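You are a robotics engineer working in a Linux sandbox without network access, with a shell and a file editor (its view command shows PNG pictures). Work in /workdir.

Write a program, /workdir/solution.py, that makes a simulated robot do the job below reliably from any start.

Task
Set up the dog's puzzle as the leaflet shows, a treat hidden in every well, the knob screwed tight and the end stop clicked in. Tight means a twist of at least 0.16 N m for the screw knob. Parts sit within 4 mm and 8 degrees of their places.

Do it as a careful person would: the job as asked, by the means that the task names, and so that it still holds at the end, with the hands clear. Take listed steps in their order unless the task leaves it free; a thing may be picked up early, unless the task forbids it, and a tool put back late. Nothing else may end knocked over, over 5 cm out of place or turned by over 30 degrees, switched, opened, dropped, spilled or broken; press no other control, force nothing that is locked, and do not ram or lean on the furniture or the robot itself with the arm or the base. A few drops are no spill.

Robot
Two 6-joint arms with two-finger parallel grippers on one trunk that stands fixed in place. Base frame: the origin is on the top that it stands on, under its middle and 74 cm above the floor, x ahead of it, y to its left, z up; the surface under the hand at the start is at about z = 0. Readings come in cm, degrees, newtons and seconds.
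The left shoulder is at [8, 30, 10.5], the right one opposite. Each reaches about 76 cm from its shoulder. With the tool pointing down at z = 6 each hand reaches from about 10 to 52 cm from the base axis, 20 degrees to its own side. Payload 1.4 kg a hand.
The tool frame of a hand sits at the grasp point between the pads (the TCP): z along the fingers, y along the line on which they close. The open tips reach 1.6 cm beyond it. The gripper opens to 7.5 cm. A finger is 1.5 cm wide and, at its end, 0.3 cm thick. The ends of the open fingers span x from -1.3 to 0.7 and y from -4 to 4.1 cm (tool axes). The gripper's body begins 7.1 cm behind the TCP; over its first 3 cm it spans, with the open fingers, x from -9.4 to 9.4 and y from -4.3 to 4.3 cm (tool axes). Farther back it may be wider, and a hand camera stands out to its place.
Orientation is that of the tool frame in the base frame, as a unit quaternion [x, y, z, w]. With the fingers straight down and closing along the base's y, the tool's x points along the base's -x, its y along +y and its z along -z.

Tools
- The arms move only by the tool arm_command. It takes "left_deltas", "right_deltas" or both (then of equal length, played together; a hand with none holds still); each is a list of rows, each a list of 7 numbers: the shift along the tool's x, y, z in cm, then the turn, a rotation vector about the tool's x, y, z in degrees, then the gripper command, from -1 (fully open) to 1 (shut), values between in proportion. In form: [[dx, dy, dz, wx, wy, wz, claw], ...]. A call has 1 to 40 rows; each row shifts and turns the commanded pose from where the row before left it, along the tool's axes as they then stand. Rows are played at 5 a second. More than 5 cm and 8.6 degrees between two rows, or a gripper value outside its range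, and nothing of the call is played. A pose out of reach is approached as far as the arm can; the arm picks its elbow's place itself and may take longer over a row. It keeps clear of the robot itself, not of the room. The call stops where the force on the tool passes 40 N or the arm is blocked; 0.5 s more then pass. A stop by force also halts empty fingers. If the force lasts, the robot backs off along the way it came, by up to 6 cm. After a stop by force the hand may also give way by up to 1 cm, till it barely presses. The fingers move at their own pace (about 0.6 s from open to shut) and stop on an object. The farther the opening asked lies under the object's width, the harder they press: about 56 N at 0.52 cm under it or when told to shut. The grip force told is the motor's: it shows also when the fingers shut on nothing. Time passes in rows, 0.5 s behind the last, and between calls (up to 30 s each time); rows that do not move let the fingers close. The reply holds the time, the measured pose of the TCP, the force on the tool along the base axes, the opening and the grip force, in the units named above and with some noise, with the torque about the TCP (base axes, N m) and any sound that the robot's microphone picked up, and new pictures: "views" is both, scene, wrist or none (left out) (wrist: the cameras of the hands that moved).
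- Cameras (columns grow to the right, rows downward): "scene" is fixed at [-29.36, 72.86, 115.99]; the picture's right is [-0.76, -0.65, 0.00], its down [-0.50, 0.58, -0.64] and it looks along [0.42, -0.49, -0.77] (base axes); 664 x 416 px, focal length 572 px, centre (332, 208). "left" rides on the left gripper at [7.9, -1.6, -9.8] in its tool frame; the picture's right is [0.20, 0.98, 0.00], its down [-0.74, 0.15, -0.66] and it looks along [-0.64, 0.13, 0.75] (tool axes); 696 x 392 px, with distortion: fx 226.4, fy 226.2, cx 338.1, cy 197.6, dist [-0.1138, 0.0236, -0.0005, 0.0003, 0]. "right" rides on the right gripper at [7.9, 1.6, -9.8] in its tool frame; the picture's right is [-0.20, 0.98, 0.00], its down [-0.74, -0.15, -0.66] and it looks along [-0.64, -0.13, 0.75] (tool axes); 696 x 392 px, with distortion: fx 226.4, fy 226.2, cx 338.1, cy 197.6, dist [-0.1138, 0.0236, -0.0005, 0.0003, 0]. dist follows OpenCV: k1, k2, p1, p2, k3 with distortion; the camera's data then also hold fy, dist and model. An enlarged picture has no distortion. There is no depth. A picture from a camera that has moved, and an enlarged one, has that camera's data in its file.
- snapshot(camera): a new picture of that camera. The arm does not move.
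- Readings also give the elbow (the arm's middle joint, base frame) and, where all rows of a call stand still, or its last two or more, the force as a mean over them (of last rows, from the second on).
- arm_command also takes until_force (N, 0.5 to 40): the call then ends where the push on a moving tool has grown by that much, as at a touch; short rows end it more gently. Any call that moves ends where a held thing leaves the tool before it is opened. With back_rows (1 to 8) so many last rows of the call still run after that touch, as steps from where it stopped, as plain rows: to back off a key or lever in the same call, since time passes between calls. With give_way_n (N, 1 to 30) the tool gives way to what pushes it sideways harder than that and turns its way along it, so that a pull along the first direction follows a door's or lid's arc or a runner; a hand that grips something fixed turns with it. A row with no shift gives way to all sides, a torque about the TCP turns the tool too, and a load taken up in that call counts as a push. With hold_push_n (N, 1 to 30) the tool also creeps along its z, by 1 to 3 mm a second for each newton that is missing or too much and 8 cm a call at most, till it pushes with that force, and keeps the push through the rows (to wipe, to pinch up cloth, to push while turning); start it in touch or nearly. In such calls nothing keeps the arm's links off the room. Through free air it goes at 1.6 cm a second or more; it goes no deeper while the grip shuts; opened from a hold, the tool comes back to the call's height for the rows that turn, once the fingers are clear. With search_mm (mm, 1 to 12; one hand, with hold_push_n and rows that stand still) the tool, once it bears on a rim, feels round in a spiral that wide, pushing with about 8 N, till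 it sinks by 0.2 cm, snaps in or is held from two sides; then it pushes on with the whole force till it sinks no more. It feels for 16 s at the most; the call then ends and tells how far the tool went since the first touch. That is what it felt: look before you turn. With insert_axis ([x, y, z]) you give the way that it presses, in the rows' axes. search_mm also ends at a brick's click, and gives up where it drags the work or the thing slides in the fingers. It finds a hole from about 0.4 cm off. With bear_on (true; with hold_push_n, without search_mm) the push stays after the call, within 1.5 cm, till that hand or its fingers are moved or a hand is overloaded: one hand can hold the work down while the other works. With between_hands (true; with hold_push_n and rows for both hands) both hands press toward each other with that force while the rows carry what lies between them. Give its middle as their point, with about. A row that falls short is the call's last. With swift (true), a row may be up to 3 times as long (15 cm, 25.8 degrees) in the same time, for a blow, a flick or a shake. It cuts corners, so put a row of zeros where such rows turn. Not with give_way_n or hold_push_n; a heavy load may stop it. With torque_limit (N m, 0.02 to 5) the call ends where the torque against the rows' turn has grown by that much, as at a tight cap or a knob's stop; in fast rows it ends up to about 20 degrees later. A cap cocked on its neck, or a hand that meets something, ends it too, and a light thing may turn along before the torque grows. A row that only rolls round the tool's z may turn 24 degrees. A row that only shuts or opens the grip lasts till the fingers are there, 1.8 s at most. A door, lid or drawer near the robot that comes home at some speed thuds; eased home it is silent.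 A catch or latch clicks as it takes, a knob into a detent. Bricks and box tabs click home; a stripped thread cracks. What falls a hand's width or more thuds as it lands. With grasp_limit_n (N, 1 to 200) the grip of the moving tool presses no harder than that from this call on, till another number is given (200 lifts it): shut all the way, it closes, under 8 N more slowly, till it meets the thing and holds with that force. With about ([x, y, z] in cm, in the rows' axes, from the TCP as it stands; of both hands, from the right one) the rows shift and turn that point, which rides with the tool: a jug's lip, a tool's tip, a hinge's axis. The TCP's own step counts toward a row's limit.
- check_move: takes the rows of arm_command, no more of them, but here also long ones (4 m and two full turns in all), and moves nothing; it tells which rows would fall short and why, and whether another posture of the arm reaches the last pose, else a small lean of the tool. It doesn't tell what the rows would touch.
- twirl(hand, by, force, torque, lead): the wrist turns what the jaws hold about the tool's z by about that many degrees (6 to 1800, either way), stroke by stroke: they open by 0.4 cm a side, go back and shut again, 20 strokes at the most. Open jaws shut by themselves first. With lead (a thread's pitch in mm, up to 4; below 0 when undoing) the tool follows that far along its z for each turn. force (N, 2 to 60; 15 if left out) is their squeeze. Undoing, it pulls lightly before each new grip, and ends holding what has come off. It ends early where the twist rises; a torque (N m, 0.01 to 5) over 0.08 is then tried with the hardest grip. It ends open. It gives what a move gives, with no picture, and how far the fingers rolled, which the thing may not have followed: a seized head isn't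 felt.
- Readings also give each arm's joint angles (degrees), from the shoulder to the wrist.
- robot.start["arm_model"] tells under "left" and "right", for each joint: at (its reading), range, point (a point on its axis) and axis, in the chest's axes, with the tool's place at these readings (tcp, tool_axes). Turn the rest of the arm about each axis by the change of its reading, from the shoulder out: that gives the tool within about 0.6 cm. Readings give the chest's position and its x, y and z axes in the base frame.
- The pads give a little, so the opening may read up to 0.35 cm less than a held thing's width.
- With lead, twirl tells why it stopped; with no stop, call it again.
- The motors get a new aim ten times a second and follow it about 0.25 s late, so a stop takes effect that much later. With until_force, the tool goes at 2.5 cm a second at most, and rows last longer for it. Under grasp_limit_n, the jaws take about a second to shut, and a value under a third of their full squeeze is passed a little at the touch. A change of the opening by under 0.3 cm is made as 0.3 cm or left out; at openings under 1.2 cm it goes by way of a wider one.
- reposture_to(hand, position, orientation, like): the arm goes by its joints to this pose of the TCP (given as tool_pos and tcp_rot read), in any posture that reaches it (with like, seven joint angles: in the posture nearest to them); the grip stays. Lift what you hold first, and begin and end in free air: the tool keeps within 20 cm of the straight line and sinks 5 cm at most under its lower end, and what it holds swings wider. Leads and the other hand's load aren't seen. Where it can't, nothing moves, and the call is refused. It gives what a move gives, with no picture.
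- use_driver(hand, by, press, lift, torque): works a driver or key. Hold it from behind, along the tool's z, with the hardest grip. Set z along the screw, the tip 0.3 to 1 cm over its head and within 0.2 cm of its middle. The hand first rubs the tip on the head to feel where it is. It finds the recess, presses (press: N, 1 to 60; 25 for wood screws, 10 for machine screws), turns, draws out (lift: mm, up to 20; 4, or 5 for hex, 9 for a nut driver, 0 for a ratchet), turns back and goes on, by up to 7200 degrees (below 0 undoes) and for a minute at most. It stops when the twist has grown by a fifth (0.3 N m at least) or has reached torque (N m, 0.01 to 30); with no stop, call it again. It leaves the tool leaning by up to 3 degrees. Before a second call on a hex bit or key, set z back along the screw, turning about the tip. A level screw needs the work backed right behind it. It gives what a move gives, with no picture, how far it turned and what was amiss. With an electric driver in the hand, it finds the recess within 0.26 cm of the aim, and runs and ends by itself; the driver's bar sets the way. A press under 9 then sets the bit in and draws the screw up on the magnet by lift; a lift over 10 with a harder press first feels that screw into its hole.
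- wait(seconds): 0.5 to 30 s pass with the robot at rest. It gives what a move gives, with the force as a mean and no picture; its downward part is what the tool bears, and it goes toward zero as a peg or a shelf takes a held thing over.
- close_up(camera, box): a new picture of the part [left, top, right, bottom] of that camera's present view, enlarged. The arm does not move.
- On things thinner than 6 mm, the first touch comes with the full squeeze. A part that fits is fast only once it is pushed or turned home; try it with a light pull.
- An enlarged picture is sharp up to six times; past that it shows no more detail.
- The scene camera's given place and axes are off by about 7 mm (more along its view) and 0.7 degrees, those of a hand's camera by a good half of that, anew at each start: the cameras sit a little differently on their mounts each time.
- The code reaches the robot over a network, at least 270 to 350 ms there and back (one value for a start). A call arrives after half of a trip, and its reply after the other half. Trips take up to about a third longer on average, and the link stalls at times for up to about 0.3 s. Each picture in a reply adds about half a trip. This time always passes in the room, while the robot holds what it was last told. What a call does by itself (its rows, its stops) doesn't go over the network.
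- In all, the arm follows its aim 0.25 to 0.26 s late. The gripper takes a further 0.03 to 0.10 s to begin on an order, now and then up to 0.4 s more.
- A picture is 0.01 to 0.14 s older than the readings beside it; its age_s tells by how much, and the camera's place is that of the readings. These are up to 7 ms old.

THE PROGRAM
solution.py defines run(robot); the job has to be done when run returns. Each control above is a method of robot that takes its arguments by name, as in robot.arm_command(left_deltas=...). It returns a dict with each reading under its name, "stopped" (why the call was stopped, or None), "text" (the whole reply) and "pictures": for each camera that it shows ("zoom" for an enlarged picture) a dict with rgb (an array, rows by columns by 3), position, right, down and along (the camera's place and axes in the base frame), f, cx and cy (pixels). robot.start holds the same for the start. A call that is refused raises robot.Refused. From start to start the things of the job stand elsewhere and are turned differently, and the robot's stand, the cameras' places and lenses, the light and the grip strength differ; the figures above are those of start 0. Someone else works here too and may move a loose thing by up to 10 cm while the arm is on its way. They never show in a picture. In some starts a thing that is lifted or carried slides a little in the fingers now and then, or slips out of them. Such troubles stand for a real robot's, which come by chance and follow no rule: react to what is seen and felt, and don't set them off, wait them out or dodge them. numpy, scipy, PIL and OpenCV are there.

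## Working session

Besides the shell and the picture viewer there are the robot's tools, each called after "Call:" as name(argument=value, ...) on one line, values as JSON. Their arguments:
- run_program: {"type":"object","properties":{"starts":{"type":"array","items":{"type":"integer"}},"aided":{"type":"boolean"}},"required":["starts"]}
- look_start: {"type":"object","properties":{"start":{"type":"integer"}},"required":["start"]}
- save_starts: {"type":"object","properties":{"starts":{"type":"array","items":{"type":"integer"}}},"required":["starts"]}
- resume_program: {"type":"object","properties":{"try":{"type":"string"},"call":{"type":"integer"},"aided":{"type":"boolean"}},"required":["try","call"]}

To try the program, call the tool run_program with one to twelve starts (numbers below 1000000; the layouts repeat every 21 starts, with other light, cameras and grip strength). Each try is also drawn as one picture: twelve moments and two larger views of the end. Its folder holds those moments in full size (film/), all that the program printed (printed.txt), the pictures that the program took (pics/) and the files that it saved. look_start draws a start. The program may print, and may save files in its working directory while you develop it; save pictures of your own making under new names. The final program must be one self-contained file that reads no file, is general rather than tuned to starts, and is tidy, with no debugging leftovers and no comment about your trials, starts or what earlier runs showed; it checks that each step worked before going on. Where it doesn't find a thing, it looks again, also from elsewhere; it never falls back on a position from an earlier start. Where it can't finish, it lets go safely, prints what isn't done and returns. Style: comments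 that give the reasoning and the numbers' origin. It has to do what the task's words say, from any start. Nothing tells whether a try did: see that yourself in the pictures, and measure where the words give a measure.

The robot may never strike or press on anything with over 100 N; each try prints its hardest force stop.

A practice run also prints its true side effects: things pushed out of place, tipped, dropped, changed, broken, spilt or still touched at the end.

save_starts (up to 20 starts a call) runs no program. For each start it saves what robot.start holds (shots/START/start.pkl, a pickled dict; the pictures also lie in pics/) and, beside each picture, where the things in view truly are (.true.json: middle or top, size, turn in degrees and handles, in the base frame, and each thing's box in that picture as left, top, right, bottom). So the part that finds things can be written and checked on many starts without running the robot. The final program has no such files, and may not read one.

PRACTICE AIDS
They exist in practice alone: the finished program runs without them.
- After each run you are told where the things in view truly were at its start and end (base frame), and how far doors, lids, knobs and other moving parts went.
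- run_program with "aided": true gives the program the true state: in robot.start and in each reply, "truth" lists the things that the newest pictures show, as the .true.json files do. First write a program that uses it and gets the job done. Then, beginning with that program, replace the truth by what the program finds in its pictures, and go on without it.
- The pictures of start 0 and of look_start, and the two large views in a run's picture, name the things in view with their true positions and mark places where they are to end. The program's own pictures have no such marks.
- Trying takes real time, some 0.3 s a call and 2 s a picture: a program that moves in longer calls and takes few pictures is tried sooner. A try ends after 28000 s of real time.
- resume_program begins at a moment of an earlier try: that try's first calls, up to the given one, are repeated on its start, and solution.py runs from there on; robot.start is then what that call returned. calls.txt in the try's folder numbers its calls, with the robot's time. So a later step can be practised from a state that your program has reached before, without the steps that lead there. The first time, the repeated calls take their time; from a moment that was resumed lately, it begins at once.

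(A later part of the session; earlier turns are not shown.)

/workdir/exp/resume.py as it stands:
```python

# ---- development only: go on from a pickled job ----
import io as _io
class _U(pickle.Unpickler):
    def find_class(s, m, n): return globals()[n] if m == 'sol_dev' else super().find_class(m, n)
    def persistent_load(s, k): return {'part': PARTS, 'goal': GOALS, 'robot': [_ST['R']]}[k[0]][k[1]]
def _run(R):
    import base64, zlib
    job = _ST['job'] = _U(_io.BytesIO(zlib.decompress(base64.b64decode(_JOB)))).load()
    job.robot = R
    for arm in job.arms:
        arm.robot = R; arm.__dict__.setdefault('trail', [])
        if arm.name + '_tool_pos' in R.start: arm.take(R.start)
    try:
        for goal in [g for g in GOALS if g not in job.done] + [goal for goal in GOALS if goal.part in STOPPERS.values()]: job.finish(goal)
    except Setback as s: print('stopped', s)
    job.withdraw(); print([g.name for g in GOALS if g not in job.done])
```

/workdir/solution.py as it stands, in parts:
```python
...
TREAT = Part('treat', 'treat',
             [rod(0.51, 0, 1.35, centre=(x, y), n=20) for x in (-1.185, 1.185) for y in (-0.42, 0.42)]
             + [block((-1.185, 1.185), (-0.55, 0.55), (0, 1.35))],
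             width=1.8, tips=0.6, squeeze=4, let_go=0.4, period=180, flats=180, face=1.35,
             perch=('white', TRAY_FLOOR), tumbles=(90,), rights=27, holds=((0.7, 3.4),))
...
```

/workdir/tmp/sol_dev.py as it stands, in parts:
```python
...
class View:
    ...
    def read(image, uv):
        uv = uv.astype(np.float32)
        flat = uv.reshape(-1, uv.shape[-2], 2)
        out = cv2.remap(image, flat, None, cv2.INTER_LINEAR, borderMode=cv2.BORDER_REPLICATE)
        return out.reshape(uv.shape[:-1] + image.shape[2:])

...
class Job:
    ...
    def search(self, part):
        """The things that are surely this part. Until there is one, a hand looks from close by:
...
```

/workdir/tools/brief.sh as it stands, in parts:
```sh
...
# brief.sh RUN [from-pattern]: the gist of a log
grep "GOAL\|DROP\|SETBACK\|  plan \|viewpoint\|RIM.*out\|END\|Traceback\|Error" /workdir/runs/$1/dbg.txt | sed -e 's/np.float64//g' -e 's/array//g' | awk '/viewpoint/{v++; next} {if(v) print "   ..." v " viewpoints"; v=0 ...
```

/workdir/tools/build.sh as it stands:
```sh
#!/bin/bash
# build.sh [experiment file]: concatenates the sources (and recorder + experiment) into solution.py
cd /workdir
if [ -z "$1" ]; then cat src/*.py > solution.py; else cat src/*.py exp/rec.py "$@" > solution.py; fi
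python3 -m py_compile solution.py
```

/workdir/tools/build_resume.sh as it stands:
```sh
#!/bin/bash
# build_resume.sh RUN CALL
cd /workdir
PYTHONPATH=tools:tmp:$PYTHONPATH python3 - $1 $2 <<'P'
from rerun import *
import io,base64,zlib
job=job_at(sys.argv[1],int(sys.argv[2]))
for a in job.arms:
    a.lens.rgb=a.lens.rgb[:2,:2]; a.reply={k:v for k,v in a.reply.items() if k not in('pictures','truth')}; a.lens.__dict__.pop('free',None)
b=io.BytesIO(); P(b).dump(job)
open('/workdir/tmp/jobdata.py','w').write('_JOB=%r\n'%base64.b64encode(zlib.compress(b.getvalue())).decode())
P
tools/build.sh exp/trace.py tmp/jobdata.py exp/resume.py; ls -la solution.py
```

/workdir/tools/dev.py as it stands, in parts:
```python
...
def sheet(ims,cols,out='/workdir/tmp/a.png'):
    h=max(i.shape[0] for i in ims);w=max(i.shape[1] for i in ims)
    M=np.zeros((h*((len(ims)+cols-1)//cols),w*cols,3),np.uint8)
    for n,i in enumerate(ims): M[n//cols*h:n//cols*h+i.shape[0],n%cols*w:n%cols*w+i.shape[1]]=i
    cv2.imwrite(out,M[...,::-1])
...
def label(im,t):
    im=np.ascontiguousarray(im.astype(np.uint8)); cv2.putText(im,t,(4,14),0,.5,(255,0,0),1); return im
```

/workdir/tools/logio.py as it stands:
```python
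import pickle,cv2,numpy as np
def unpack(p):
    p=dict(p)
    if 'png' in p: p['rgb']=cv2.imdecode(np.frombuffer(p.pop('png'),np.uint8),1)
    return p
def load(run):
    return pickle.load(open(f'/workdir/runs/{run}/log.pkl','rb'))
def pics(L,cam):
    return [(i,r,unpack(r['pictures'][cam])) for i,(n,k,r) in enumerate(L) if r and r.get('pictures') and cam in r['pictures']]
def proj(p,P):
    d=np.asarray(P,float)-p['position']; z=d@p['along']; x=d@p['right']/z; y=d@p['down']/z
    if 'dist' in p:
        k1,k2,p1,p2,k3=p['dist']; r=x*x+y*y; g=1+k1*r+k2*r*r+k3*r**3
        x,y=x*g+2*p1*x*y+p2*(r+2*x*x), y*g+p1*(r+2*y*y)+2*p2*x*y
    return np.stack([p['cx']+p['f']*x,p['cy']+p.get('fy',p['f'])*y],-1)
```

View /workdir/tmp/a.png

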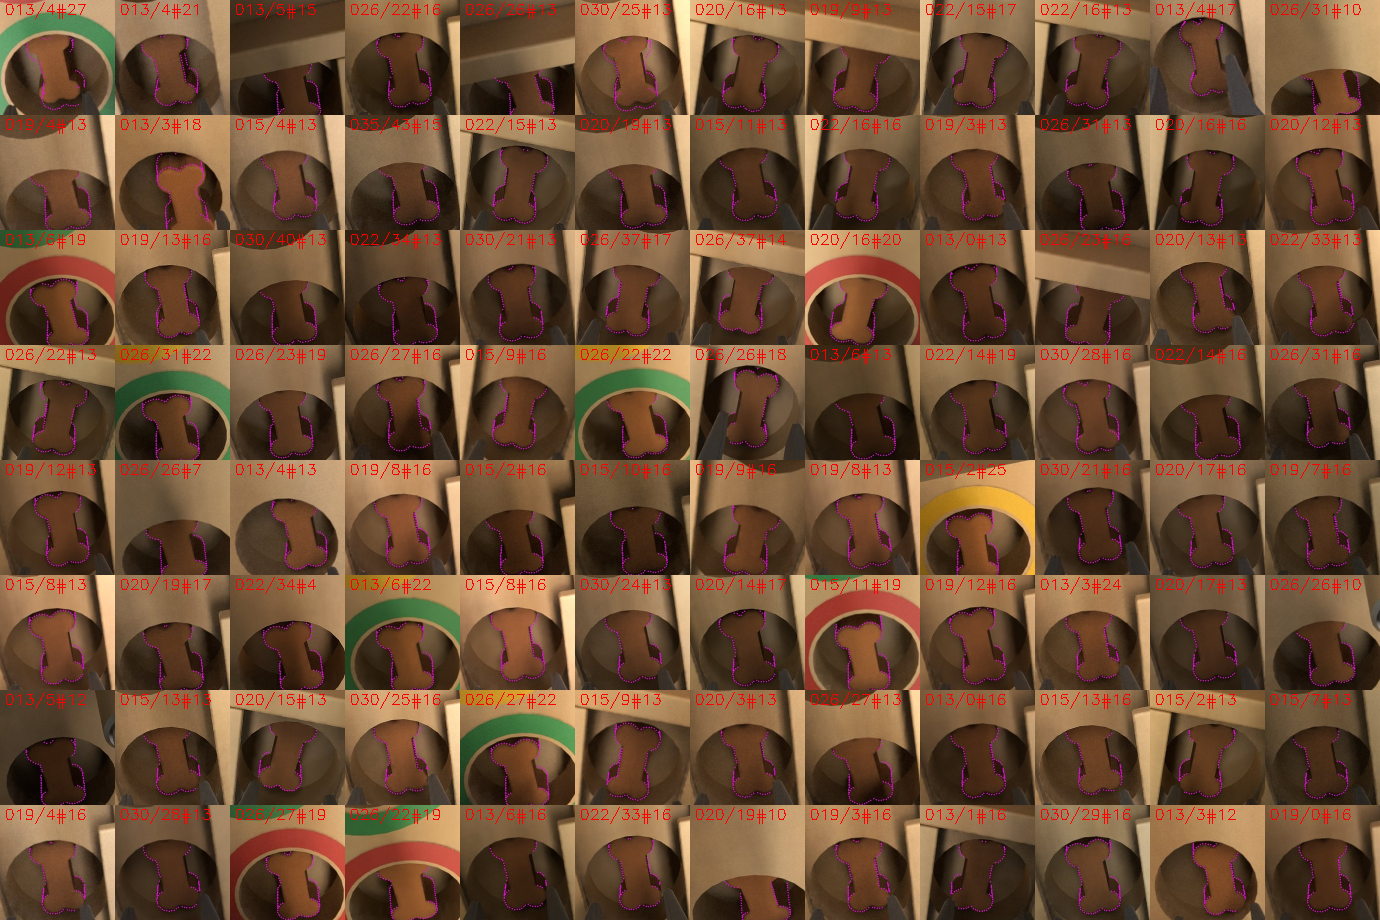

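```bash
cd /workdir && grep -n "GOAL treat in well 1" runs/035_start43/dbg.txt runs/030_start21/dbg.txt; cat > exp/pitch.py <<'P'

# ---- development only: treats are let down off the well's middle, so that an end catches the rim ----
_lo = likeliest_offset; _k = {'n': 0}
def likeliest_offset(misses, weights):
    arm = _ST['job'].planner.active
    if arm.held.part is TREAT and not misses:
        _k['n'] += 1
        return np.array([(0.5, -0.5, 0.65, -0.65, 0.42, -0.42, 0.6, -0.55)[(_k['n'] - 1) % 8], 0])
    return _lo(misses, weights)
P
C=$(grep -m1 "GOAL treat in well 1" runs/035_start43/dbg.txt | sed 's/^\[\([0-9]*\) .*/\1/'); echo $C; tools/build_resume.sh 035_start43 $C && cat exp/pitch.py >> solution.py && python -m py_compile solution.py
```

```text
runs/035_start43/dbg.txt:52:[35 166] GOAL treat in well 1
runs/030_start21/dbg.txt:52:[35 171] GOAL treat in well 1
35
ended Stop() 36
-rw-r--r-- 1 agent agent 883214 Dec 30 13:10 solution.py
```

Call:
resume_program(try="035_start43", call=35)

```text
start 43: the program ran to its end; ended at 1734 s after 548 calls; force stops 0; side effects: none; picture: runs/038_start43/film.png
truly, at the start (base frame, cm): dog puzzle board middle [23.2, 19.7, 3.9], turned -92.0 degrees; bone shaped treat middle [15.7, -6.0, 1.1], turned -2.0 degrees; bone shaped treat middle [15.7, -10.9, 1.1], turned 3.0 degrees; bone shaped treat middle [15.6, -15.8, 1.1], turned -5.0 degrees; bone shaped treat middle [15.6, -20.7, 1.1], turned -8.0 degrees; bone shaped treat middle [21.1, -6.0, 1.1], turned 8.0 degrees; bone shaped treat middle [21.1, -10.9, 1.1], turned 1.0 degrees; bone shaped treat middle [21.0, -15.8, 1.1], turned 2.0 degrees; bone shaped treat middle [21.0, -20.7, 1.1], turned 1.0 degrees; red stopper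 middle [33.1, -16.7, 2.0], turned 157.0 degrees; green stopper middle [2.9, 13.7, 2.0], turned 126.0 degrees; yellow stopper middle [28.3, -34.0, 2.0], turned -153.0 degrees; blue slide middle [28.2, 51.1, 1.6], turned -164.0 degrees; orange slide middle [37.6, 44.8, 1.6], turned -14.0 degrees; spacer ring middle [39.8, 24.7, 2.3], turned -100.0 degrees; puzzle disc middle [13.3, 55.5, 1.4], turned -160.0 degrees
truly, at the end (base frame, cm): dog puzzle board middle [23.2, 19.7, 3.9], turned -92.0 degrees; bone shaped treat middle [21.0, 25.1, 1.9], turned -92.0 degrees; bone shaped treat middle [28.2, 29.3, 1.9], turned -93.0 degrees; bone shaped treat middle [28.3, 10.7, 2.8], turned -90.0 degrees; bone shaped treat middle [21.2, 33.9, 1.9], turned 89.0 degrees; bone shaped treat middle [28.2, 16.4, 1.9], turned 89.0 degrees; bone shaped treat middle [18.3, 15.7, 3.3], turned 89.0 degrees; red stopper middle [33.1, -16.7, 2.0], turned 157.0 degrees; green stopper middle [2.9, 13.7, 2.0], turned 126.0 degrees; yellow stopper middle [28.3, -34.0, 2.0], turned -153.0 degrees; blue slide middle [28.2, 51.1, 1.6], turned -164.0 degrees; orange slide middle [37.6, 44.8, 1.6], turned -14.0 degrees; spacer ring middle [39.8, 24.7, 2.3], turned -100.0 degrees; puzzle disc middle [13.3, 55.5, 1.4], turned -160.0 degrees; locking peg middle [37.5, 13.6, 2.3], turned -57.0 degrees; screw knob middle [36.6, -3.7, 1.0], turned -16.0 degrees
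Setback with the treat in well 8: it isn't to be seen.
Setback with the treat in well 8: it isn't to be seen.
Setback with the treat in well 8: it isn't to be seen.
Setback with the treat in well 8: it isn't to be seen.
Setback with the treat in well 8: it isn't to be seen.
stopped treat in well 8: it isn't to be seen
['treat in well 8', 'red stopper', 'green stopper', 'yellow stopper', 'blue slide', 'orange slide', 'end stop', 'spacer ring', 'disc', 'screw knob', 'locking peg']
```

```bash
cd /workdir && grep "GOAL\|RIM\|SEAT\|sink\|release" runs/038_start43/dbg.txt | sed -e 's/np.float64//g' -e 's/array//g' | cut -c1-125 | head -60;  grep -B3 "SEAT treat" runs/038_start43/dbg.txt | grep measure | cut -c1-110; PYTHONPATH=tools:$PYTHONPATH python - <<'P'
from dev import *
import re
L=open('runs/038_start43/dbg.txt').read().split('\n'); ims=[]
for i,l in enumerate(L):
    if 'SEAT treat' in l:
        m=[x for x in L[i-3:i] if 'measure' in x][-1]; n=int(re.search(r'#(\d+)',m).group(1))
        im=cv2.imread('runs/038_start43/dbg/%03d.jpg'%n)[...,::-1]; ims.append(label(cv2.resize(im[40:352,192:504],(270,270)),' '.join(l.split()[6:8])+' '+m.split()[5]))
sheet(ims,5)
P
```

```text
[0 167] GOAL treat in well 1
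[19 216]     sink to 2.40 got 2.88 off [0.08 0.  ] F [1. 0. 5.] gap 1.87
[19 216]     RIM treat 3.3 missed 0 IN [0.49 0.08]
[20 217]     sink to 2.49 got 2.85 off [0.04 0.02] F [-2.  1.  5.] gap 1.87
[20 217]     release at [-9.32  4.77  2.85] [-2.  1.  5.]
[25 222]     SEAT treat in well 1 True [0.08 0.03 0.06 0.21 0.33 1.32]
[25 222] GOAL treat in well 2
[43 263]     sink to 2.40 got 2.39 off [-0.07 -0.11] F [0. 0. 2.] gap 1.85
[43 263]     RIM treat 3.3 missed 0 IN [-0.39 -0.07]
[44 264]     sink to 2.25 got 2.11 off [-0.11 -0.16] F [1. 2. 2.] gap 1.85
[44 264]     release at [-14.15  -2.49   2.11] [1. 2. 2.]
[49 268]     SEAT treat in well 2 True [0.23 0.05 0.04 0.48 0.65 0.1 ]
[49 268] GOAL treat in well 3
[65 306]     sink to 2.40 got 2.36 off [0.01 0.02] F [-1. -1.  3.] gap 1.85
[65 306]     RIM treat 3.3 missed 0 IN [0.63 0.01]
[66 307]     sink to 2.13 got 2.07 off [-0.05 -0.  ] F [-1. -1.  2.] gap 1.85
[66 307]     release at [-5.08 -2.39  2.07] [-1. -1.  2.]
[71 311]     SEAT treat in well 3 True [0.35 0.04 0.03 0.21 0.93 0.41]
[71 311] GOAL treat in well 4
[86 349]     sink to 2.40 got 2.55 off [-0.02 -0.11] F [-0.  0.  3.] gap 1.87
[86 349]     RIM treat 3.3 missed 0 IN [-0.54 -0.02]
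[87 351]     sink to 2.79 got 2.72 off [-0.13  0.12] F [-3.  3. -0.] gap 1.87
[87 351]     release at [ 3.29 -4.85  2.72] [-3.  3. -0.]
[92 355]     SEAT treat in well 4 False [0.07 0.05 0.08 0.05 0.58 0.2 ]
[95 362]     SEAT treat in well 4 False [0.07 0.05 0.08 0.05 0.58 0.2 ]
[114 411]     sink to 2.40 got 2.73 off [0.   0.13] F [2. 2. 1.] gap 1.85
[114 411]     RIM treat 3.3 missed 0 IN [0.29 0.  ]
[115 412]     sink to 2.83 got 2.74 off [-0.01  0.02] F [-1. -3. -0.] gap 1.85
[115 412]     release at [ 4.33 -4.71  2.74] [-1. -3. -0.]
[120 417]     SEAT treat in well 4 True [0.62 0.   0.42 0.5  2.07 1.8 ]
[120 417] GOAL treat in well 5
[133 447]     sink to 2.40 got 2.53 off [-0.01 -0.13] F [1. 1. 4.] gap 1.85
[133 447]     RIM treat 3.3 missed 0 IN [-0.29 -0.  ]
[134 449]     sink to 2.20 got 2.48 off [ 0.01 -0.08] F [1. 3. 5.] gap 1.85
[134 449]     release at [ 9.17 -4.69  2.48] [1. 3. 5.]
[139 454]     SEAT treat in well 5 True [0.52 0.17 0.24 1.05 0.27 3.19]
[139 454] GOAL treat in well 6
[155 488]     sink to 2.40 got 3.04 off [0.06 0.1 ] F [2. 2. 3.] gap 1.82
[160 495]     sink to 2.40 got 2.20 off [-0.14 -0.04] F [2. 2. 1.] gap 1.82
[160 495]     RIM treat 3.3 missed 1 [0.5  0.06] IN [ 0.04 -0.14]
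[161 496]     sink to 1.89 got 1.44 off [-0.21 -0.17] F [4. 6. 2.] gap 1.82
[161 496]     release at [3.2  4.93 1.44] [4. 6. 2.]
[166 501]     SEAT treat in well 6 True [0.22 0.08 0.06 0.15 0.05 0.13]
[166 501] GOAL treat in well 7
[181 546]     sink to 2.40 got 2.91 off [ 0.08 -0.08] F [-2.  1.  5.] gap 1.85
[181 546]     RIM treat 3.3 missed 0 IN [-0.47  0.08]
[182 547]     sink to 2.78 got 2.92 off [ 0.03 -0.05] F [ 0. -1.  4.] gap 1.85
[182 547]     release at [8.84 5.27 2.92] [ 0. -1.  4.]
[187 551]     SEAT treat in well 7 True [0.45 0.18 0.15 1.12 0.49 0.75]
[187 551] GOAL treat in well 8
[25 222]     measure #4 treat 114/120 step [ 0.12 -0.02 -0.15 -0.33  0.45 -1.32] z 1.10 vs truth None
[49 268]     measure #8 treat 103/125 step [-0.27 -0.06 -0.12  0.74 -0.97 -0.1 ] z 1.13 vs truth None
[71 311]     measure #11 treat 103/113 step [ 0.39 -0.03 -0.12  0.31  1.39 -0.41] z 1.13 vs truth None
[92 355]     measure #14 treat 39/110 step [-0.04  0.1  -0.03  0.67 -0.58  5.73] z 1.22 vs truth None
[95 362]     measure #15 treat 45/121 step [-0.03 -0.04  0.03  0.28 -0.67 -0.04] z 1.28 vs truth None
[120 417]     measure #18 treat 104/124 step [-0.42 -0.04  0.71 -0.76  2.98  1.78] z 1.96 vs truth None
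[139 454]     measure #21 treat 73/134 step [-0.42  0.17  0.37  1.65 -0.41 -3.2 ] z 1.62 vs truth None
[166 501]     measure #24 treat 64/75 step [ 0.21 -0.08 -0.07 -0.23  0.07 -0.13] z 1.18 vs truth None
[187 551]     measure #27 treat 40/70 step [-0.39  0.19 -0.28  1.72  0.82 -0.79] z 0.97 vs truth None
```

View /workdir/tmp/a.png

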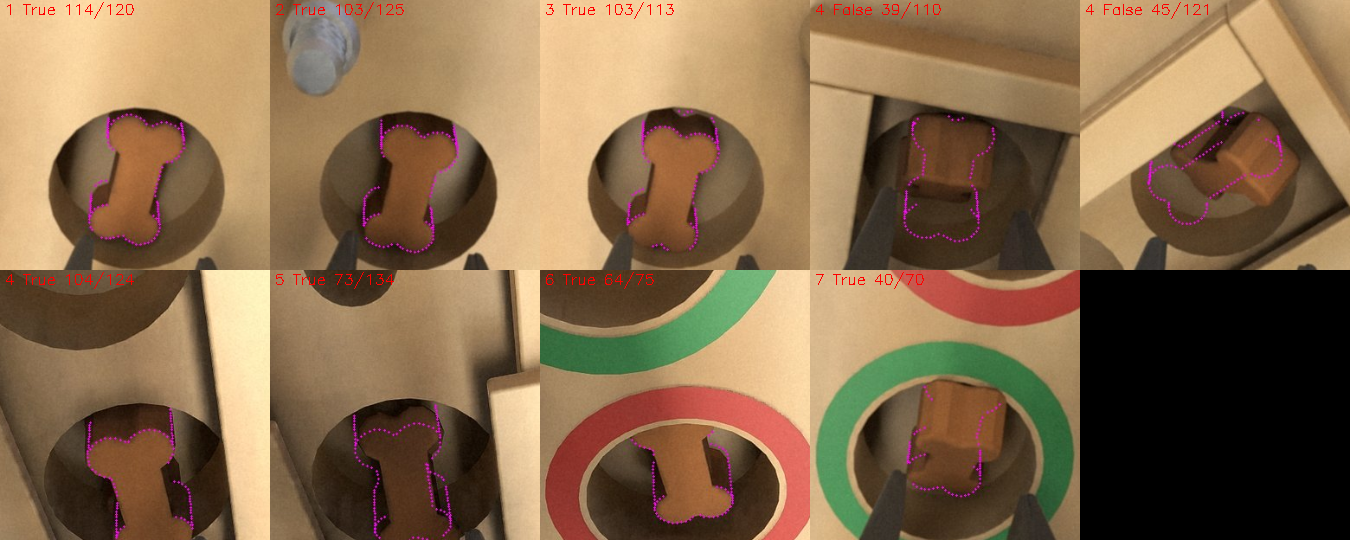

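```bash
cd /workdir && wc -l src/*.py && cat src/g_job.py
```

```text
   135 src/a_geom.py
   172 src/b_parts.py
   433 src/c_vision.py
   384 src/d_arm.py
   387 src/e_world.py
   336 src/f_plan.py
   660 src/g_job.py
  2507 total


# ---------------------------------------------------------------------------
# The job: look round, then fetch, fit and check each part in the leaflet's order.
# ---------------------------------------------------------------------------

class Setback(Exception):
    """A step went wrong in a way that a fresh look and another try may put right."""


def likeliest_offset(misses, weights):
    """Where to try for a hole next, given the offsets at which the part has caught. A hole lies
    about 0.1 cm from where it is seen and takes a part from 0.13 cm off; the arm hits a spot to
    about 0.08 cm. `weights` tell how much each axis matters."""
    spots = block(np.linspace(-0.4, 0.4, 21), np.linspace(-0.4, 0.4, 21), [0])[:, :2]
    belief = (1 + (norm(spots) / 0.15) ** 2) ** -2.5
    for miss in misses:
        belief *= 1 - 0.9 * np.exp(-(norm((spots - miss) * weights) / 0.13) ** 4)
    return spots[np.argmax(np.exp(-(norm(spots[:, None] - spots) / 0.13) ** 2) @ belief)]


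class Job:
    def __init__(self, robot):
        self.robot = robot
        self.world = World()
        self.arms = [Arm(robot, name, self.world.calibration) for name in ('left', 'right')]
        self.planner = Planner(self.world, self.arms)
        self.done = {}        # each finished goal's thing
        self.hint = None      # where the part at hand was last known to be
        self.caught = set()   # parts that the board holds, so that they must not be lifted
        self.tight = False    # the knob may look seated without being so
        self.target = np.eye(4)   # the tool's pose at the end of the last travel

    def clock(self):
        return max(arm.reply['time'] for arm in self.arms)

    def spot(self, goal):
        return apply(self.world.board, goal.pose[:3, 3])[:2]

    # Moving

    def follow(self, arm, postures, **options):
        if postures is None:
            raise Setback('there is no way for the arm')
        stopped = arm.follow(postures, **options)
        if arm.held:
            self.hint = self.held_pose(arm)[:2, 3]
        if stopped:
            raise Setback(stopped)

    def go(self, arm, q, **options):
        """Travel to a posture, with the other arm out of the way."""
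        self.park(self.planner.other(arm))
        self.planner.active = arm
        if q is None:
            raise Setback("the arm doesn't reach that far")
        self.target = arm.tool(q)
        self.travel(arm, q, **options)

    def park(self, arm):
        q = self.planner.tucked(arm, -90 * arm.link.sign)
        if np.abs(arm.q - q).max() > 5:
            self.travel(arm, q)

    def travel(self, arm, q, tries=4, **options):
        """Where the robot's guard halts the arm, it goes back a little and tries another way."""
        if not arm.trail or np.abs(arm.q - arm.trail[-1]).max() > 10:
            arm.trail = []
        arm.trail.append(arm.q)
        way = self.planner.route(arm, q)
        try:
            self.follow(arm, way, **options)
            arm.trail += way
        except Setback:
            only_halted = way and not arm.reply['stopped']
            if way:
                passed = norm(way - arm.q).argmin()
                self.planner.barred.append((arm, way[passed]))
                arm.trail += way[:passed]
            self.back_out(arm)
            if tries == 1 or not only_halted:
                raise
            self.travel(arm, q, tries - 1, **options)

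    def back_out(self, arm):
        """Retrace the last few postures: out of a tight place, the way in is known to be open."""
        heights, back = self.world.heights(), []
        while arm.trail and len(back) < 9 and heights.room(self.planner.points(arm, arm.trail[-1])[0], 0) > 0.5:
            back.append(arm.trail.pop())
        arm.follow(back)

    def align(self, arm, T, within):
        """Go straight to a tool pose, and correct what the joints' friction leaves."""
        for _ in range(4):
            self.follow(arm, arm.line(T))
            if norm((arm.tool() - T)[:2, 3]) < within:
                break

    def rise(self, arm, height):
        """Go straight up till all of the hand and its load are at this height."""
        self.follow(arm, self.planner.raised(arm, arm.q, height)[1:], rest=2)

    # Looking round

    def wanted(self):
        return list({goal.part for goal in GOALS if goal not in self.done})

    def sweep(self, arm, turn):
        """Pictures all round the arm's foot and farther out, with the hand drawn in and high."""
        views = []
        stances = [(azimuth, 26, 15, 25) for azimuth in (0, 45, 90)]
        stances += [(azimuth, 20, 11, -8) for azimuth in (100, 45, -5, -50)] + [(-45, 26, 15, 25)]
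        for azimuth, reach, height, lean in stances:
            azimuth = -arm.link.sign * (azimuth + turn)
            T = upright(arm.link.base * [1, 1, 0] + rz(azimuth) @ [reach, 0, height], azimuth, lean)
            self.follow(arm, between(arm.q, arm.link.joints(T), 6), rest=2, views='wrist')
            views.append(arm.view(arm.reply['pictures'][arm.name]))
        self.follow(arm, between(arm.q, self.planner.tucked(arm, -90 * arm.link.sign), 6))
        return views

    def look_round(self):
        world = self.world
        for turn in (0, 15):
            views = [view for arm in self.arms for view in self.sweep(arm, turn)]
            views.sort(key=lambda view: -(view.maps['wood'][:250] * view.free[:250]).sum())
            if any(world.search_board(view, 2.0) for view in views):
                break
        else:
            raise Setback("the board isn't to be seen")
        views.sort(key=lambda view: -view.sees(apply(world.board, world.FEATURES.point)).sum())
        for view in views:
            world.see_board(view.arm.locate(view))
        for view in views:
            world.notice(view.arm.locate(view), self.wanted())

    def calibrate(self, arm):
        """Look at the board from the postures at which the arm's errors are least known."""
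        world, calibration = self.world, self.world.calibration
        heights, features, postures = world.heights(), apply(world.board, world.FEATURES.point[::4]), []
        for x, y, roll, lean in itertools.product(range(-30, 31, 6), (-6, 4), (-70, 0, 70), (0, 20)):
            spot = apply(world.board, [x, y, 12.5])
            T = upright(spot, bearing(spot - arm.link.base) + roll, lean)
            if self.planner.cost(arm, T, arm.gap, heights, 1) < 4:
                seen = apply(inv(T @ arm.mount), features)
                if (arm.lens.shows(arm.lens.pixels(seen)) & ~covered(seen, arm.lens.blocked)).mean() > 0.35:
                    postures.append(arm.solve(T))

        def doubt(q):
            H = calibration.board_seen(arm, q, arm.sense)[1]
            return np.linalg.slogdet(H @ calibration.P @ H.T + spread(0.03, 0.03, 0.03, 0.1, 0.1, 0.1))[1]

        for _ in range(min(4, len(postures))):
            with suppress(Setback):   # the looks during the job make up for a missing one
                self.look_from(arm, postures.pop(int(np.argmax([doubt(q) for q in postures]))))

    def look(self, arm):
        """A picture from where the hand is, for the board's place and the loose parts'."""
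        view = arm.view()
        if self.world.see_board(view) is False and self.world.search_board(view, 0.5):
            self.world.see_board(view)
        if not arm.held:
            self.world.notice(view, self.wanted())
        return view

    def look_from(self, arm, q):
        """Look from a posture, if there is one and a way to it."""
        if q is None or self.planner.route(arm, q) is None:
            return False
        self.go(arm, q, rest=2)
        self.look(arm)
        return True

    def begin(self):
        for arm in self.arms:
            arm.lens.blocked = arm.view(self.robot.start['pictures'][arm.name]).blocked
            arm.find_fingers(arm.view(self.robot.start['pictures'][arm.name]))
        self.look_round()
        for arm in self.arms:
            self.calibrate(arm)

    def search(self, part):
        """The things that are surely this part. Until there is one, a hand looks from close by:
        where the part last was, where something like it or its perch showed, then everywhere."""
        world, visited = self.world, []
        while True:
            things = world.likeliest(part)
            sure = [thing for thing in things if thing.quality > (0.6 if thing.distance < 30 else 0.72)]
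            # A part that has fallen or was moved is within about 12 cm of where it was.
            if sure and (visited or self.hint is None or any(norm(one.middle[:2] - self.hint) < 12 for one in sure)):
                return sure
            spots = ([] if self.hint is None else [self.hint]) + [thing.middle[:2] for thing in things]
            spots += world.perches(part)
            raster = filter(world.on_table, block(range(4, 50, 14), range(-56, 57, 16), [0])[:, :2])
            spots += sorted(raster, key=lambda spot: norm(spot - (spots + [[30, 0]])[0]))
            spot = next((spot for spot in spots if all(norm(spot - old) > 4 for old in visited)), None)
            if spot is None:
                raise Setback("it isn't to be seen")
            visited.append(spot)
            self.look_from(*self.planner.viewpoint(spot))

    # Fetching

    def examine(self, arm, thing):
        """Measure a loose thing from just above it."""
        world, part = self.world, thing.part
        self.look(arm)
        near = [other for other in world.likeliest(part) if norm(other.middle - thing.middle) < 1 + part.radius]
        if not near:
            raise Setback("it isn't where it was")
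        thing = near[0]
        view = arm.close_up(apply(thing.pose, part.corners))
        share, P = world.pinpoint(view, thing)
        if share < 0.7:
            # It may lie otherwise than it seemed to from afar.
            others = [world.pinpoint(view, other) for other in thing.other_ways(view)]
            share, P = max([(share, P), *others], key=lambda found: found[0])
        if share < 0.6:
            world.loose.remove(thing)
            world.mistaken.append(thing)
            raise Setback("it isn't what it seemed")
        thing.pose, thing.quality, thing.distance = P, 1.0, 0.0
        return thing

    def fetch(self, goal):
        """Take up the part for a goal. Returns the plan by which it was taken."""
        part, planner = goal.part, self.planner
        things, placing = self.search(part), planner.goal_costs(goal)
        thing = things[0]
        if part is TREAT:
            thing = min(things, key=lambda thing: min((planner.pick_costs(thing) + placing).min(), 50)
                        - 10 * thing.quality)
        for looks in range(5):
            self.hint = thing.middle[:2]
            # Each look shifts the costs a little, which mustn't send the arms to and fro.
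            plan = planner.plan(thing, placing, 0.5 + 2 * looks)
            if plan.cost == np.inf:
                # Its next sighting is to replace this one. If it was seen closely, nothing else is worth a try.
                examined, thing.quality, thing.distance = thing.distance == 0, 0.55, 99
                if examined:
                    self.look_from(*planner.viewpoint(self.hint))
                raise Setback('no hand can take it to its place')
            arm, T = plan.arm, thing.pose @ plan.grasp
            above = shift(z=rise_over(thing, T)) @ T
            step = to_step(inv(arm.tool()) @ above)
            if looks and norm(step[:3]) < 1.5 and norm(step[3:]) < 15:
                break
            arm.claw = arm.claw_for(plan.width + SLACK)
            # A first sighting is rough, so the hand stays a little higher if it can.
            higher = None if looks else arm.solve(shift(z=0.8) @ above)
            self.target = T
            try:
                self.go(arm, arm.solve(above, 1) if higher is None else higher, rest=2)
            except Setback:
                thing.quality -= 0.08   # what can't be come near gives way to other sightings
                raise
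            thing = self.examine(arm, thing)
        else:
            raise Setback("it won't stay put")
        self.grasp(thing, plan)
        self.follow(arm, arm.line(above, 1.0))
        return plan

    def grasp(self, thing, plan):
        arm, part, T = plan.arm, thing.part, thing.pose @ plan.grasp
        if arm.gap < plan.width + SLACK - 0.4:
            arm.grip(plan.width + SLACK)
        self.align(arm, shift(z=rise_over(thing, T) - 1.2) @ T, 0.12)
        for _ in range(3):
            self.follow(arm, arm.line(T, 0.7))
            if arm.tool()[2, 3] < T[2, 3] + 0.25:
                break
        arm.grip(0, part.squeeze)
        if thing in self.world.loose:
            self.world.loose.remove(thing)
        if abs(arm.gap - plan.width) > 0.45:
            raise Setback("it isn't between the fingers")
        # The pads have turned it to their flats and drawn it to their middle.
        H = inv(arm.tool()) @ thing.pose
        if part.flats:
            H = H @ pose(rz(yaw_of(inv(H) @ inv(plan.grasp))))
        arm.held = Thing(part, shift(y=-H[1, 3]) @ H)

    # Holding

    def held_pose(self, arm):
        return arm.tool() @ arm.held.pose

    def tool_for(self, arm, P, foot):
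        """The tool's pose that puts the held part over the pose P with its foot at this height."""
        return shift(z=foot - P[2, 3]) @ P @ inv(arm.held.pose)

    def check_hold(self, arm, place):
        """Measure how the part lies in the fingers, and the board round its place, in one close-up."""
        part, now = arm.held.part, self.held_pose(arm)
        around = apply(self.world.board @ place, ring(max(part.radius, 3.5), 0))
        view = arm.close_up(np.vstack([apply(now, part.corners), around]))
        self.world.see_board(view)
        tool = view.pose @ inv(view.mount)
        now = tool @ arm.held.pose
        # Between the pads it can only slide along them and swing about the closing line.
        A = adjoint(inv(arm.held.pose) @ shift(*PADS))
        twist = spread(0, 0, 0, 0, 0, 2 if part.period else 0.1)
        firm = A @ spread(0.1, 0.04, 0.08, 0.3, 0.5, 0.3) @ A.T + twist
        slipped = A @ spread(0.4, 0.05, 0.4, 0.5, 7, 0.5) @ A.T + twist
        fit = measure(view, part, now, slipped, arm.gap)
        if fit.share < 0.5 or fit.count < 15:
            raise Setback("it doesn't show in the fingers")
        likely, surprise = blend(view, fit, now, firm)
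        arm.held.pose = inv(tool) @ (likely if surprise < 16 else blend(view, fit, now, slipped)[0])
        return view

    def release(self, arm):
        """Let go and draw the fingers clear; the thing as it was left, though it may yet settle."""
        # The push is taken off first, or the hand would drop as the fingers open.
< truncated lines 324-356 >
...)
        self.world.loose.append(self.release(arm))

    def sink(self, arm, P, foot):
        """Lower the held part over the pose P toward a height; the height that its foot reaches.
        The arm gives about 1 cm to 8 N, so whatever is in the way is only pressed lightly."""
        self.follow(arm, arm.line(self.tool_for(arm, P, foot), 0.3), free=False)
        return self.held_pose(arm)[2, 3]

    # Fitting

    def pass_rim(self, arm, P, rim, misses, press):
        """Get the held part's foot past a rim. The holes have no chamfer, so where it catches it is
        lifted and tried a little to the side. `misses` gathers those tries, in the board's axes."""
        axes = self.world.board[:2, :2]
        weights = [0.2, 1] if arm.held.part in SLIDES.values() else [1, 1]
        for _ in range(5):
            Q = shift(*axes @ likeliest_offset(misses, weights)) @ P
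            self.align(arm, self.tool_for(arm, Q, rim + 0.35), 0.05)
            # Caught, it seems to sink by up to 0.25 cm, as the arm flexes.
            if self.sink(arm, Q, rim - 0.6 - max(press, 0.3)) < rim - 0.38:
                return Q
            misses.append((self.held_pose(arm) - P)[:2, 3] @ axes)
        return None

    def small_hole(self, arm, views):
        """Where the disc's small hole is in the board's frame: the disc may have turned."""
        disc = next(thing for thing in self.world.placed if thing.part is DISC)
        for view, turn in zip(views, (15, 1.5)):
            view.blocked = view.blocked + arm.held.pieces(inv(view.mount))
            P, prior = self.world.board @ disc.pose, spread(0.05, 0.05, 0.05, 0.2, 0.2, turn)
            fit = measure(view, DISC, P, prior)
            if fit.share > 0.5:
                disc.pose = inv(self.world.board) @ blend(view, fit, P, prior)[0]
        return apply(disc.pose, [*SMALL_HOLE, 0])[:2]

    def enter(self, arm, goal):
        """Bring the held part past all its rims. Returns its pose there."""
        world, part = self.world, goal.part
        turn, cost = self.planner.best_turn(arm, goal)
        if cost == np.inf:
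            raise Setback("this grasp can't reach its place")
        entry, misses = goal.entry @ turn, {rim: [] for rim in goal.rims}
        self.go(arm, arm.solve(self.tool_for(arm, world.board @ entry, goal.hover), 1), rest=2)
        for _ in range(4):
            views = [self.look(arm), self.check_hold(arm, entry)]
            P = world.board @ (shift(*self.small_hole(arm, views) - PEG_HOLE) if part is PEG else np.eye(4)) @ entry
            for rim in goal.rims:
                if part is PEG and rim == TOP:
                    # In the disc's hole, it turns the disc along with it.
                    P = world.board @ entry
                Q = self.pass_rim(arm, P, rim, misses[rim], goal.press if rim == TOP else 0)
                if Q is None:
                    break
            else:
                # Half of what the hole has pushed it aside is taken over, so that it doesn't bind.
                return shift(*(self.held_pose(arm) - Q)[:2, 3] / 2) @ Q
            self.follow(arm, arm.line(shift(z=goal.hover - self.held_pose(arm)[2, 3]) @ arm.tool(), 1.0), rest=2)
        raise Setback("it won't go in")

    def click_in(self, arm):
        """Press the end stop in, harder each time, until its click is heard. The robot would back
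        off at 40 N and pull it out again, so the force stays below that."""
        q = arm.q
        for force in (14, 21, 27, 32, 36):
            stopped = arm.press(q, force)
            if 'snap' in arm.heard or 'click' in arm.heard:
                self.caught.add(END_STOP)
                return
            if stopped:
                break
        raise Setback("it doesn't click")

    @staticmethod
    def tighten(arm, postures):
        """Turn on in small steps till the twist is twice the 0.16 N m that count as tight, with
        the friction on top. A step of 1.3 degrees adds 0.17 N m at most."""
        for q in postures:
            if arm.follow([q], rest=2, free=False):
                break
            if arm.twist > 0.42:
                arm.command(arm.still(3))
                if arm.twist > 0.38:
                    return True
        return False

    def screw(self, arm, P):
        """Run the knob down its thread stroke by stroke with a light grip, which slips at 0.2 N m
        and so can't strip it. Where it resists, tighten it with a firm grip."""
        heights, foot = self.world.heights(), self.held_pose(arm)[2, 3]
        grasp = grasp_pose(KNOB, yaw_of(inv(arm.held.pose) @ pose(ry(180))), 0)

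        def tool(turn, foot):
            return self.tool_for(arm, P @ pose(rz(turn)), max(foot, SHOULDER))

        def last_flat(way, beyond=0):
            for turn in range(0, 6 * way, way):
                if self.planner.cost(arm, tool(turn + way + beyond, 0), 4, heights, 2, 1.5) == np.inf:
                    return turn
            return 6 * way

        def arc(start, stop, step, foot, pitch=PITCH):
            turns = np.ravel(between(np.array([start]), np.array([stop]), step))
            postures = [arm.solve(tool(turn, foot + (turn - start) / 360 * pitch), 0.5) for turn in turns]
            return [q for q in postures if q is not None]

        # The knob trails each stroke a little, so the next one may begin up to 2 degrees beyond `back`.
        back, end = last_flat(36, beyond=3), last_flat(-36)
        if back == end:
            raise Setback("the wrist can't turn it")
        self.caught.add(KNOB)
        turn, total, resisted = 0, 0, False
        # The thread takes 0.8 cm, or about six turns; the last of them are made slowly.
        for _ in range(150):
            if resisted:
                self.tight = self.tighten(arm, arc(turn, max(turn - 30, end), 1.3, foot - 0.08))
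                if self.tight:
                    return
                resisted = False
            else:
                postures = arc(turn, end, 7.3 if total < 4 * 360 else 3.7, foot - 0.08)
                resisted = bool(arm.follow(postures, free=False, torque_limit=0.12)) or arm.twist > 0.16
            middle = (turn + end) / 2
            reached = middle + wrap(yaw_of(inv(P) @ self.held_pose(arm)) - middle)
            total += turn - reached
            foot += (reached - turn) / 360 * PITCH
            if total > 12 * 360:
                break
            arm.grip(KNOB.width + 1.0)
            arm.held.pose = inv(grasp)
            turn = reached + 36 * ((back - reached + 2) // 36)
            self.follow(arm, arc(reached, turn, 7.5, foot + 0.05, 0))
            self.align(arm, tool(turn, foot), 0.08)
            arm.grip(0, 45 if resisted else KNOB.squeeze)
        raise Setback("it doesn't get tight")

    def grip_again(self, arm, goal):
        """Take hold of the knob where a setback has left it, at a height that suits anywhere along its
        thread. Returns its pose."""
        arm.held, arm.claw = Thing(KNOB, inv(grasp_pose(KNOB, 0, 0))), arm.claw_for(KNOB.width + SLACK)
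        seat = goal.pose @ self.planner.best_turn(arm, goal)[0]
        self.go(arm, arm.solve(self.tool_for(arm, self.world.board @ seat, POST_TIP + KNOB.height), 1), rest=2)
        self.look(arm)
        self.align(arm, self.tool_for(arm, self.world.board @ seat, SHOULDER + 0.4), 0.08)
        arm.grip(0, KNOB.squeeze)
        if arm.gap < 1:
            self.caught.remove(KNOB)
            raise Setback('it has come off its post')
        return self.world.board @ seat

    def fit(self, arm, goal):
        """Put the held part in its place and let go."""
        part, arm.heard = goal.part, ''
        P = self.enter(arm, goal)
        foot = goal.foot - goal.press
        if part is TREAT:
            foot += self.world.shortfall(self.tool_for(arm, P, foot), arm.gap + part.let_go)
        if part is KNOB:
            self.screw(arm, P)
        else:
            self.sink(arm, P, foot)
        if part is END_STOP:
            self.click_in(arm)
        elif goal.force:
            arm.press(arm.q, goal.force)
        elif part in SLIDES.values():
            self.caught.add(part)
        self.release(arm)

    def push_home(self, goal, beyond):
        """Run a slide up the channel, to the closed end or to the slide before it. Gripped, it would
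        jam under the lips at a degree's tilt, so the shut fingers only push its knob; they start
        behind the mouth and end `beyond` its place, which the arm's give takes up."""
        world, start, end = self.world, CHANNEL_MOUTH + 1.2, goal.spot[0] - beyond
        world.placed = list(self.done.values())
        arm, T = self.planner.pusher(goal.part, start, end)
        if arm is None:
            raise Setback('no hand can push it')

        def tool(x, rise=0.0):
            return world.board @ shift(x, CHANNEL_Y, TOP + rise) @ T

        world.placed.append(Thing(goal.part, goal.entry))
        arm.claw = arm.claw_for(0)
        self.go(arm, arm.solve(tool(start, 2.8), 1), rest=2)
        self.look(arm)
        self.align(arm, tool(start), 0.15)
        self.follow(arm, arm.line(tool(end), 0.5), rest=3, free=False)
        self.follow(arm, arm.line(tool(goal.spot[0] + 1.2), 0.7))
        self.rise(arm, 8)
        arm.grip(5)
        self.hint = arm.tool()[:2, 3]

    # Checking

    def shows_seated(self, goal):
        """Does a close-up from where the hand is show a goal's part in its place?"""
        world, part = self.world, goal.part
        view = self.planner.active.close_up(apply(world.board @ goal.pose, np.vstack([part.corners, ring(3.5, 0)])))
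        world.see_board(view)
        view.sunk = partial(world.sunk, view)
        P = world.board @ goal.pose
        play = 0.3 if part is TREAT else 0.15
        prior = spread(play, play, 0.15, 1.5, 1.5, {0: 0.1, KNOB.period: 12}.get(part.period, 20 * play))
        fit = measure(view, part, P, prior)
        if fit.count < 8 or fit.share < 0.45:
            return False
        miss = np.abs(to_step(inv(P) @ blend(view, fit, P, prior)[0]))
        # The end stop's flange only passes slides that are within 0.15 cm of their places.
        allowed = [0.18 if part in SLIDES.values() else 0.5, 0.5, 0.3, 6, 6, 180 if part is KNOB else 8]
        # A well leaves the fingers no room to set a treat straighter.
        return part is TREAT or bool((miss < allowed).all())

    def is_seated(self, goal):
        """Is a goal's part in its place? A no has to be borne out from another viewpoint."""
        spot = self.spot(goal)
        if self.hint is None or norm(self.hint - spot) > 6 or (goal.part is KNOB and not self.tight):
            return False
        self.world.placed = [*self.done.values(), Thing(goal.part, goal.pose)]
        self.look(self.planner.active)
        return self.shows_seated(goal) or self.look_from(*self.planner.viewpoint(spot)) and self.shows_seated(goal)

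    # The whole

    def recover(self):
        """After a setback: put down what is still held, and get the hand clear."""
        arm = self.planner.active
        if arm.held and arm.gap > 1 and arm.held.part in self.caught:
            self.release(arm)
        elif arm.held and arm.gap > 1:
            self.put_aside(arm)
        else:
            arm.follow([arm.q], free=False)
            arm.held = None
            # The fingers may be in a well, so they only open wide once they are out.
            if arm.claw > 0.9:
                arm.grip(arm.gap + 0.5)
            self.rise(arm, 6)
            arm.grip(max(arm.gap, 3.5))

    def look_afresh(self, spot):
        """A false sighting on the board can bar every way to a spot. All such are forgotten;
        what truly lies there shows again from close by."""
        self.world.loose = [thing for thing in self.world.loose if not self.world.on_board(thing.middle)]
        self.look_from(*self.planner.viewpoint(spot))

    def advance(self, goal, attempt):
        """Do what is next to be done for a goal whose part isn't in its place."""
        if goal.part not in self.caught:
            self.world.placed = list(self.done.values())
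            plan = self.fetch(goal)
            if plan.halfway is not None:
                return self.set_down(plan.arm, plan.halfway)
            self.fit(plan.arm, goal)
        elif goal.part is KNOB and not self.tight:
            arm = self.arms[self.planner.goal_costs(goal).min((1, 2)).argmin()]
            self.screw(arm, self.grip_again(arm, goal))
            self.release(arm)
        if goal.part in SLIDES.values():
            self.push_home(goal, min(1 + 0.5 * attempt, 2))

    def finish(self, goal):
        """Bring a goal's part to its place, starting over from wherever a setback leaves it.
        One that was finished before is first looked for in its place."""
        self.hint = self.spot(goal) if self.done.pop(goal, None) else None
        self.world.loose = [thing for thing in self.world.loose if thing.part in self.wanted()]
        trouble, self.planner.shunned, self.planner.barred = None, [], []
        began = self.clock()
        for attempt in range(20):
            try:
                if trouble:
                    self.recover()
                    trouble = None
                    if attempt % 3 == 0:
                        self.look_afresh(self.spot(goal))
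                if self.is_seated(goal):
                    self.done[goal] = self.world.placed[-1]
                    return
                self.advance(goal, attempt)
            except (Setback, self.robot.Refused) as setback:
                trouble = setback
                print(f'Setback with the {goal.name}: {setback}.')
                self.planner.shunned.append(self.target)
                if self.clock() > began + 1000:   # enough for three searches of the table
                    break
        raise Setback(f'{goal.name}: {trouble or "it is not seen in its place"}')

    def set_up(self):
        self.begin()
        # Nothing locks the stoppers in their wells, so they are seen to once more at the end.
        for goal in GOALS + [goal for goal in GOALS if goal.part in STOPPERS.values()]:
            self.finish(goal)

    def withdraw(self):
        """Put down whatever is held and fold both arms away."""
        if self.planner.active.held:
            with suppress(Setback):
                self.recover()
        for arm in self.arms:
            if arm.held:
                self.let_down(arm)
        for arm in self.arms:
            self.park(arm)


def run(robot):
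    job = Job(robot)
    for stage, failure in ((job.set_up, 'Stopped'), (job.withdraw, 'The hands are not folded away')):
        try:
            stage()
        except Exception as trouble:   # whatever it is, the hands are still to let go
            print(f'{failure}: {trouble}.')
    undone = [goal.name for goal in GOALS if goal not in job.done]
    print(f'Not done: {", ".join(undone)}.' if undone else 'The puzzle is set up.')
```

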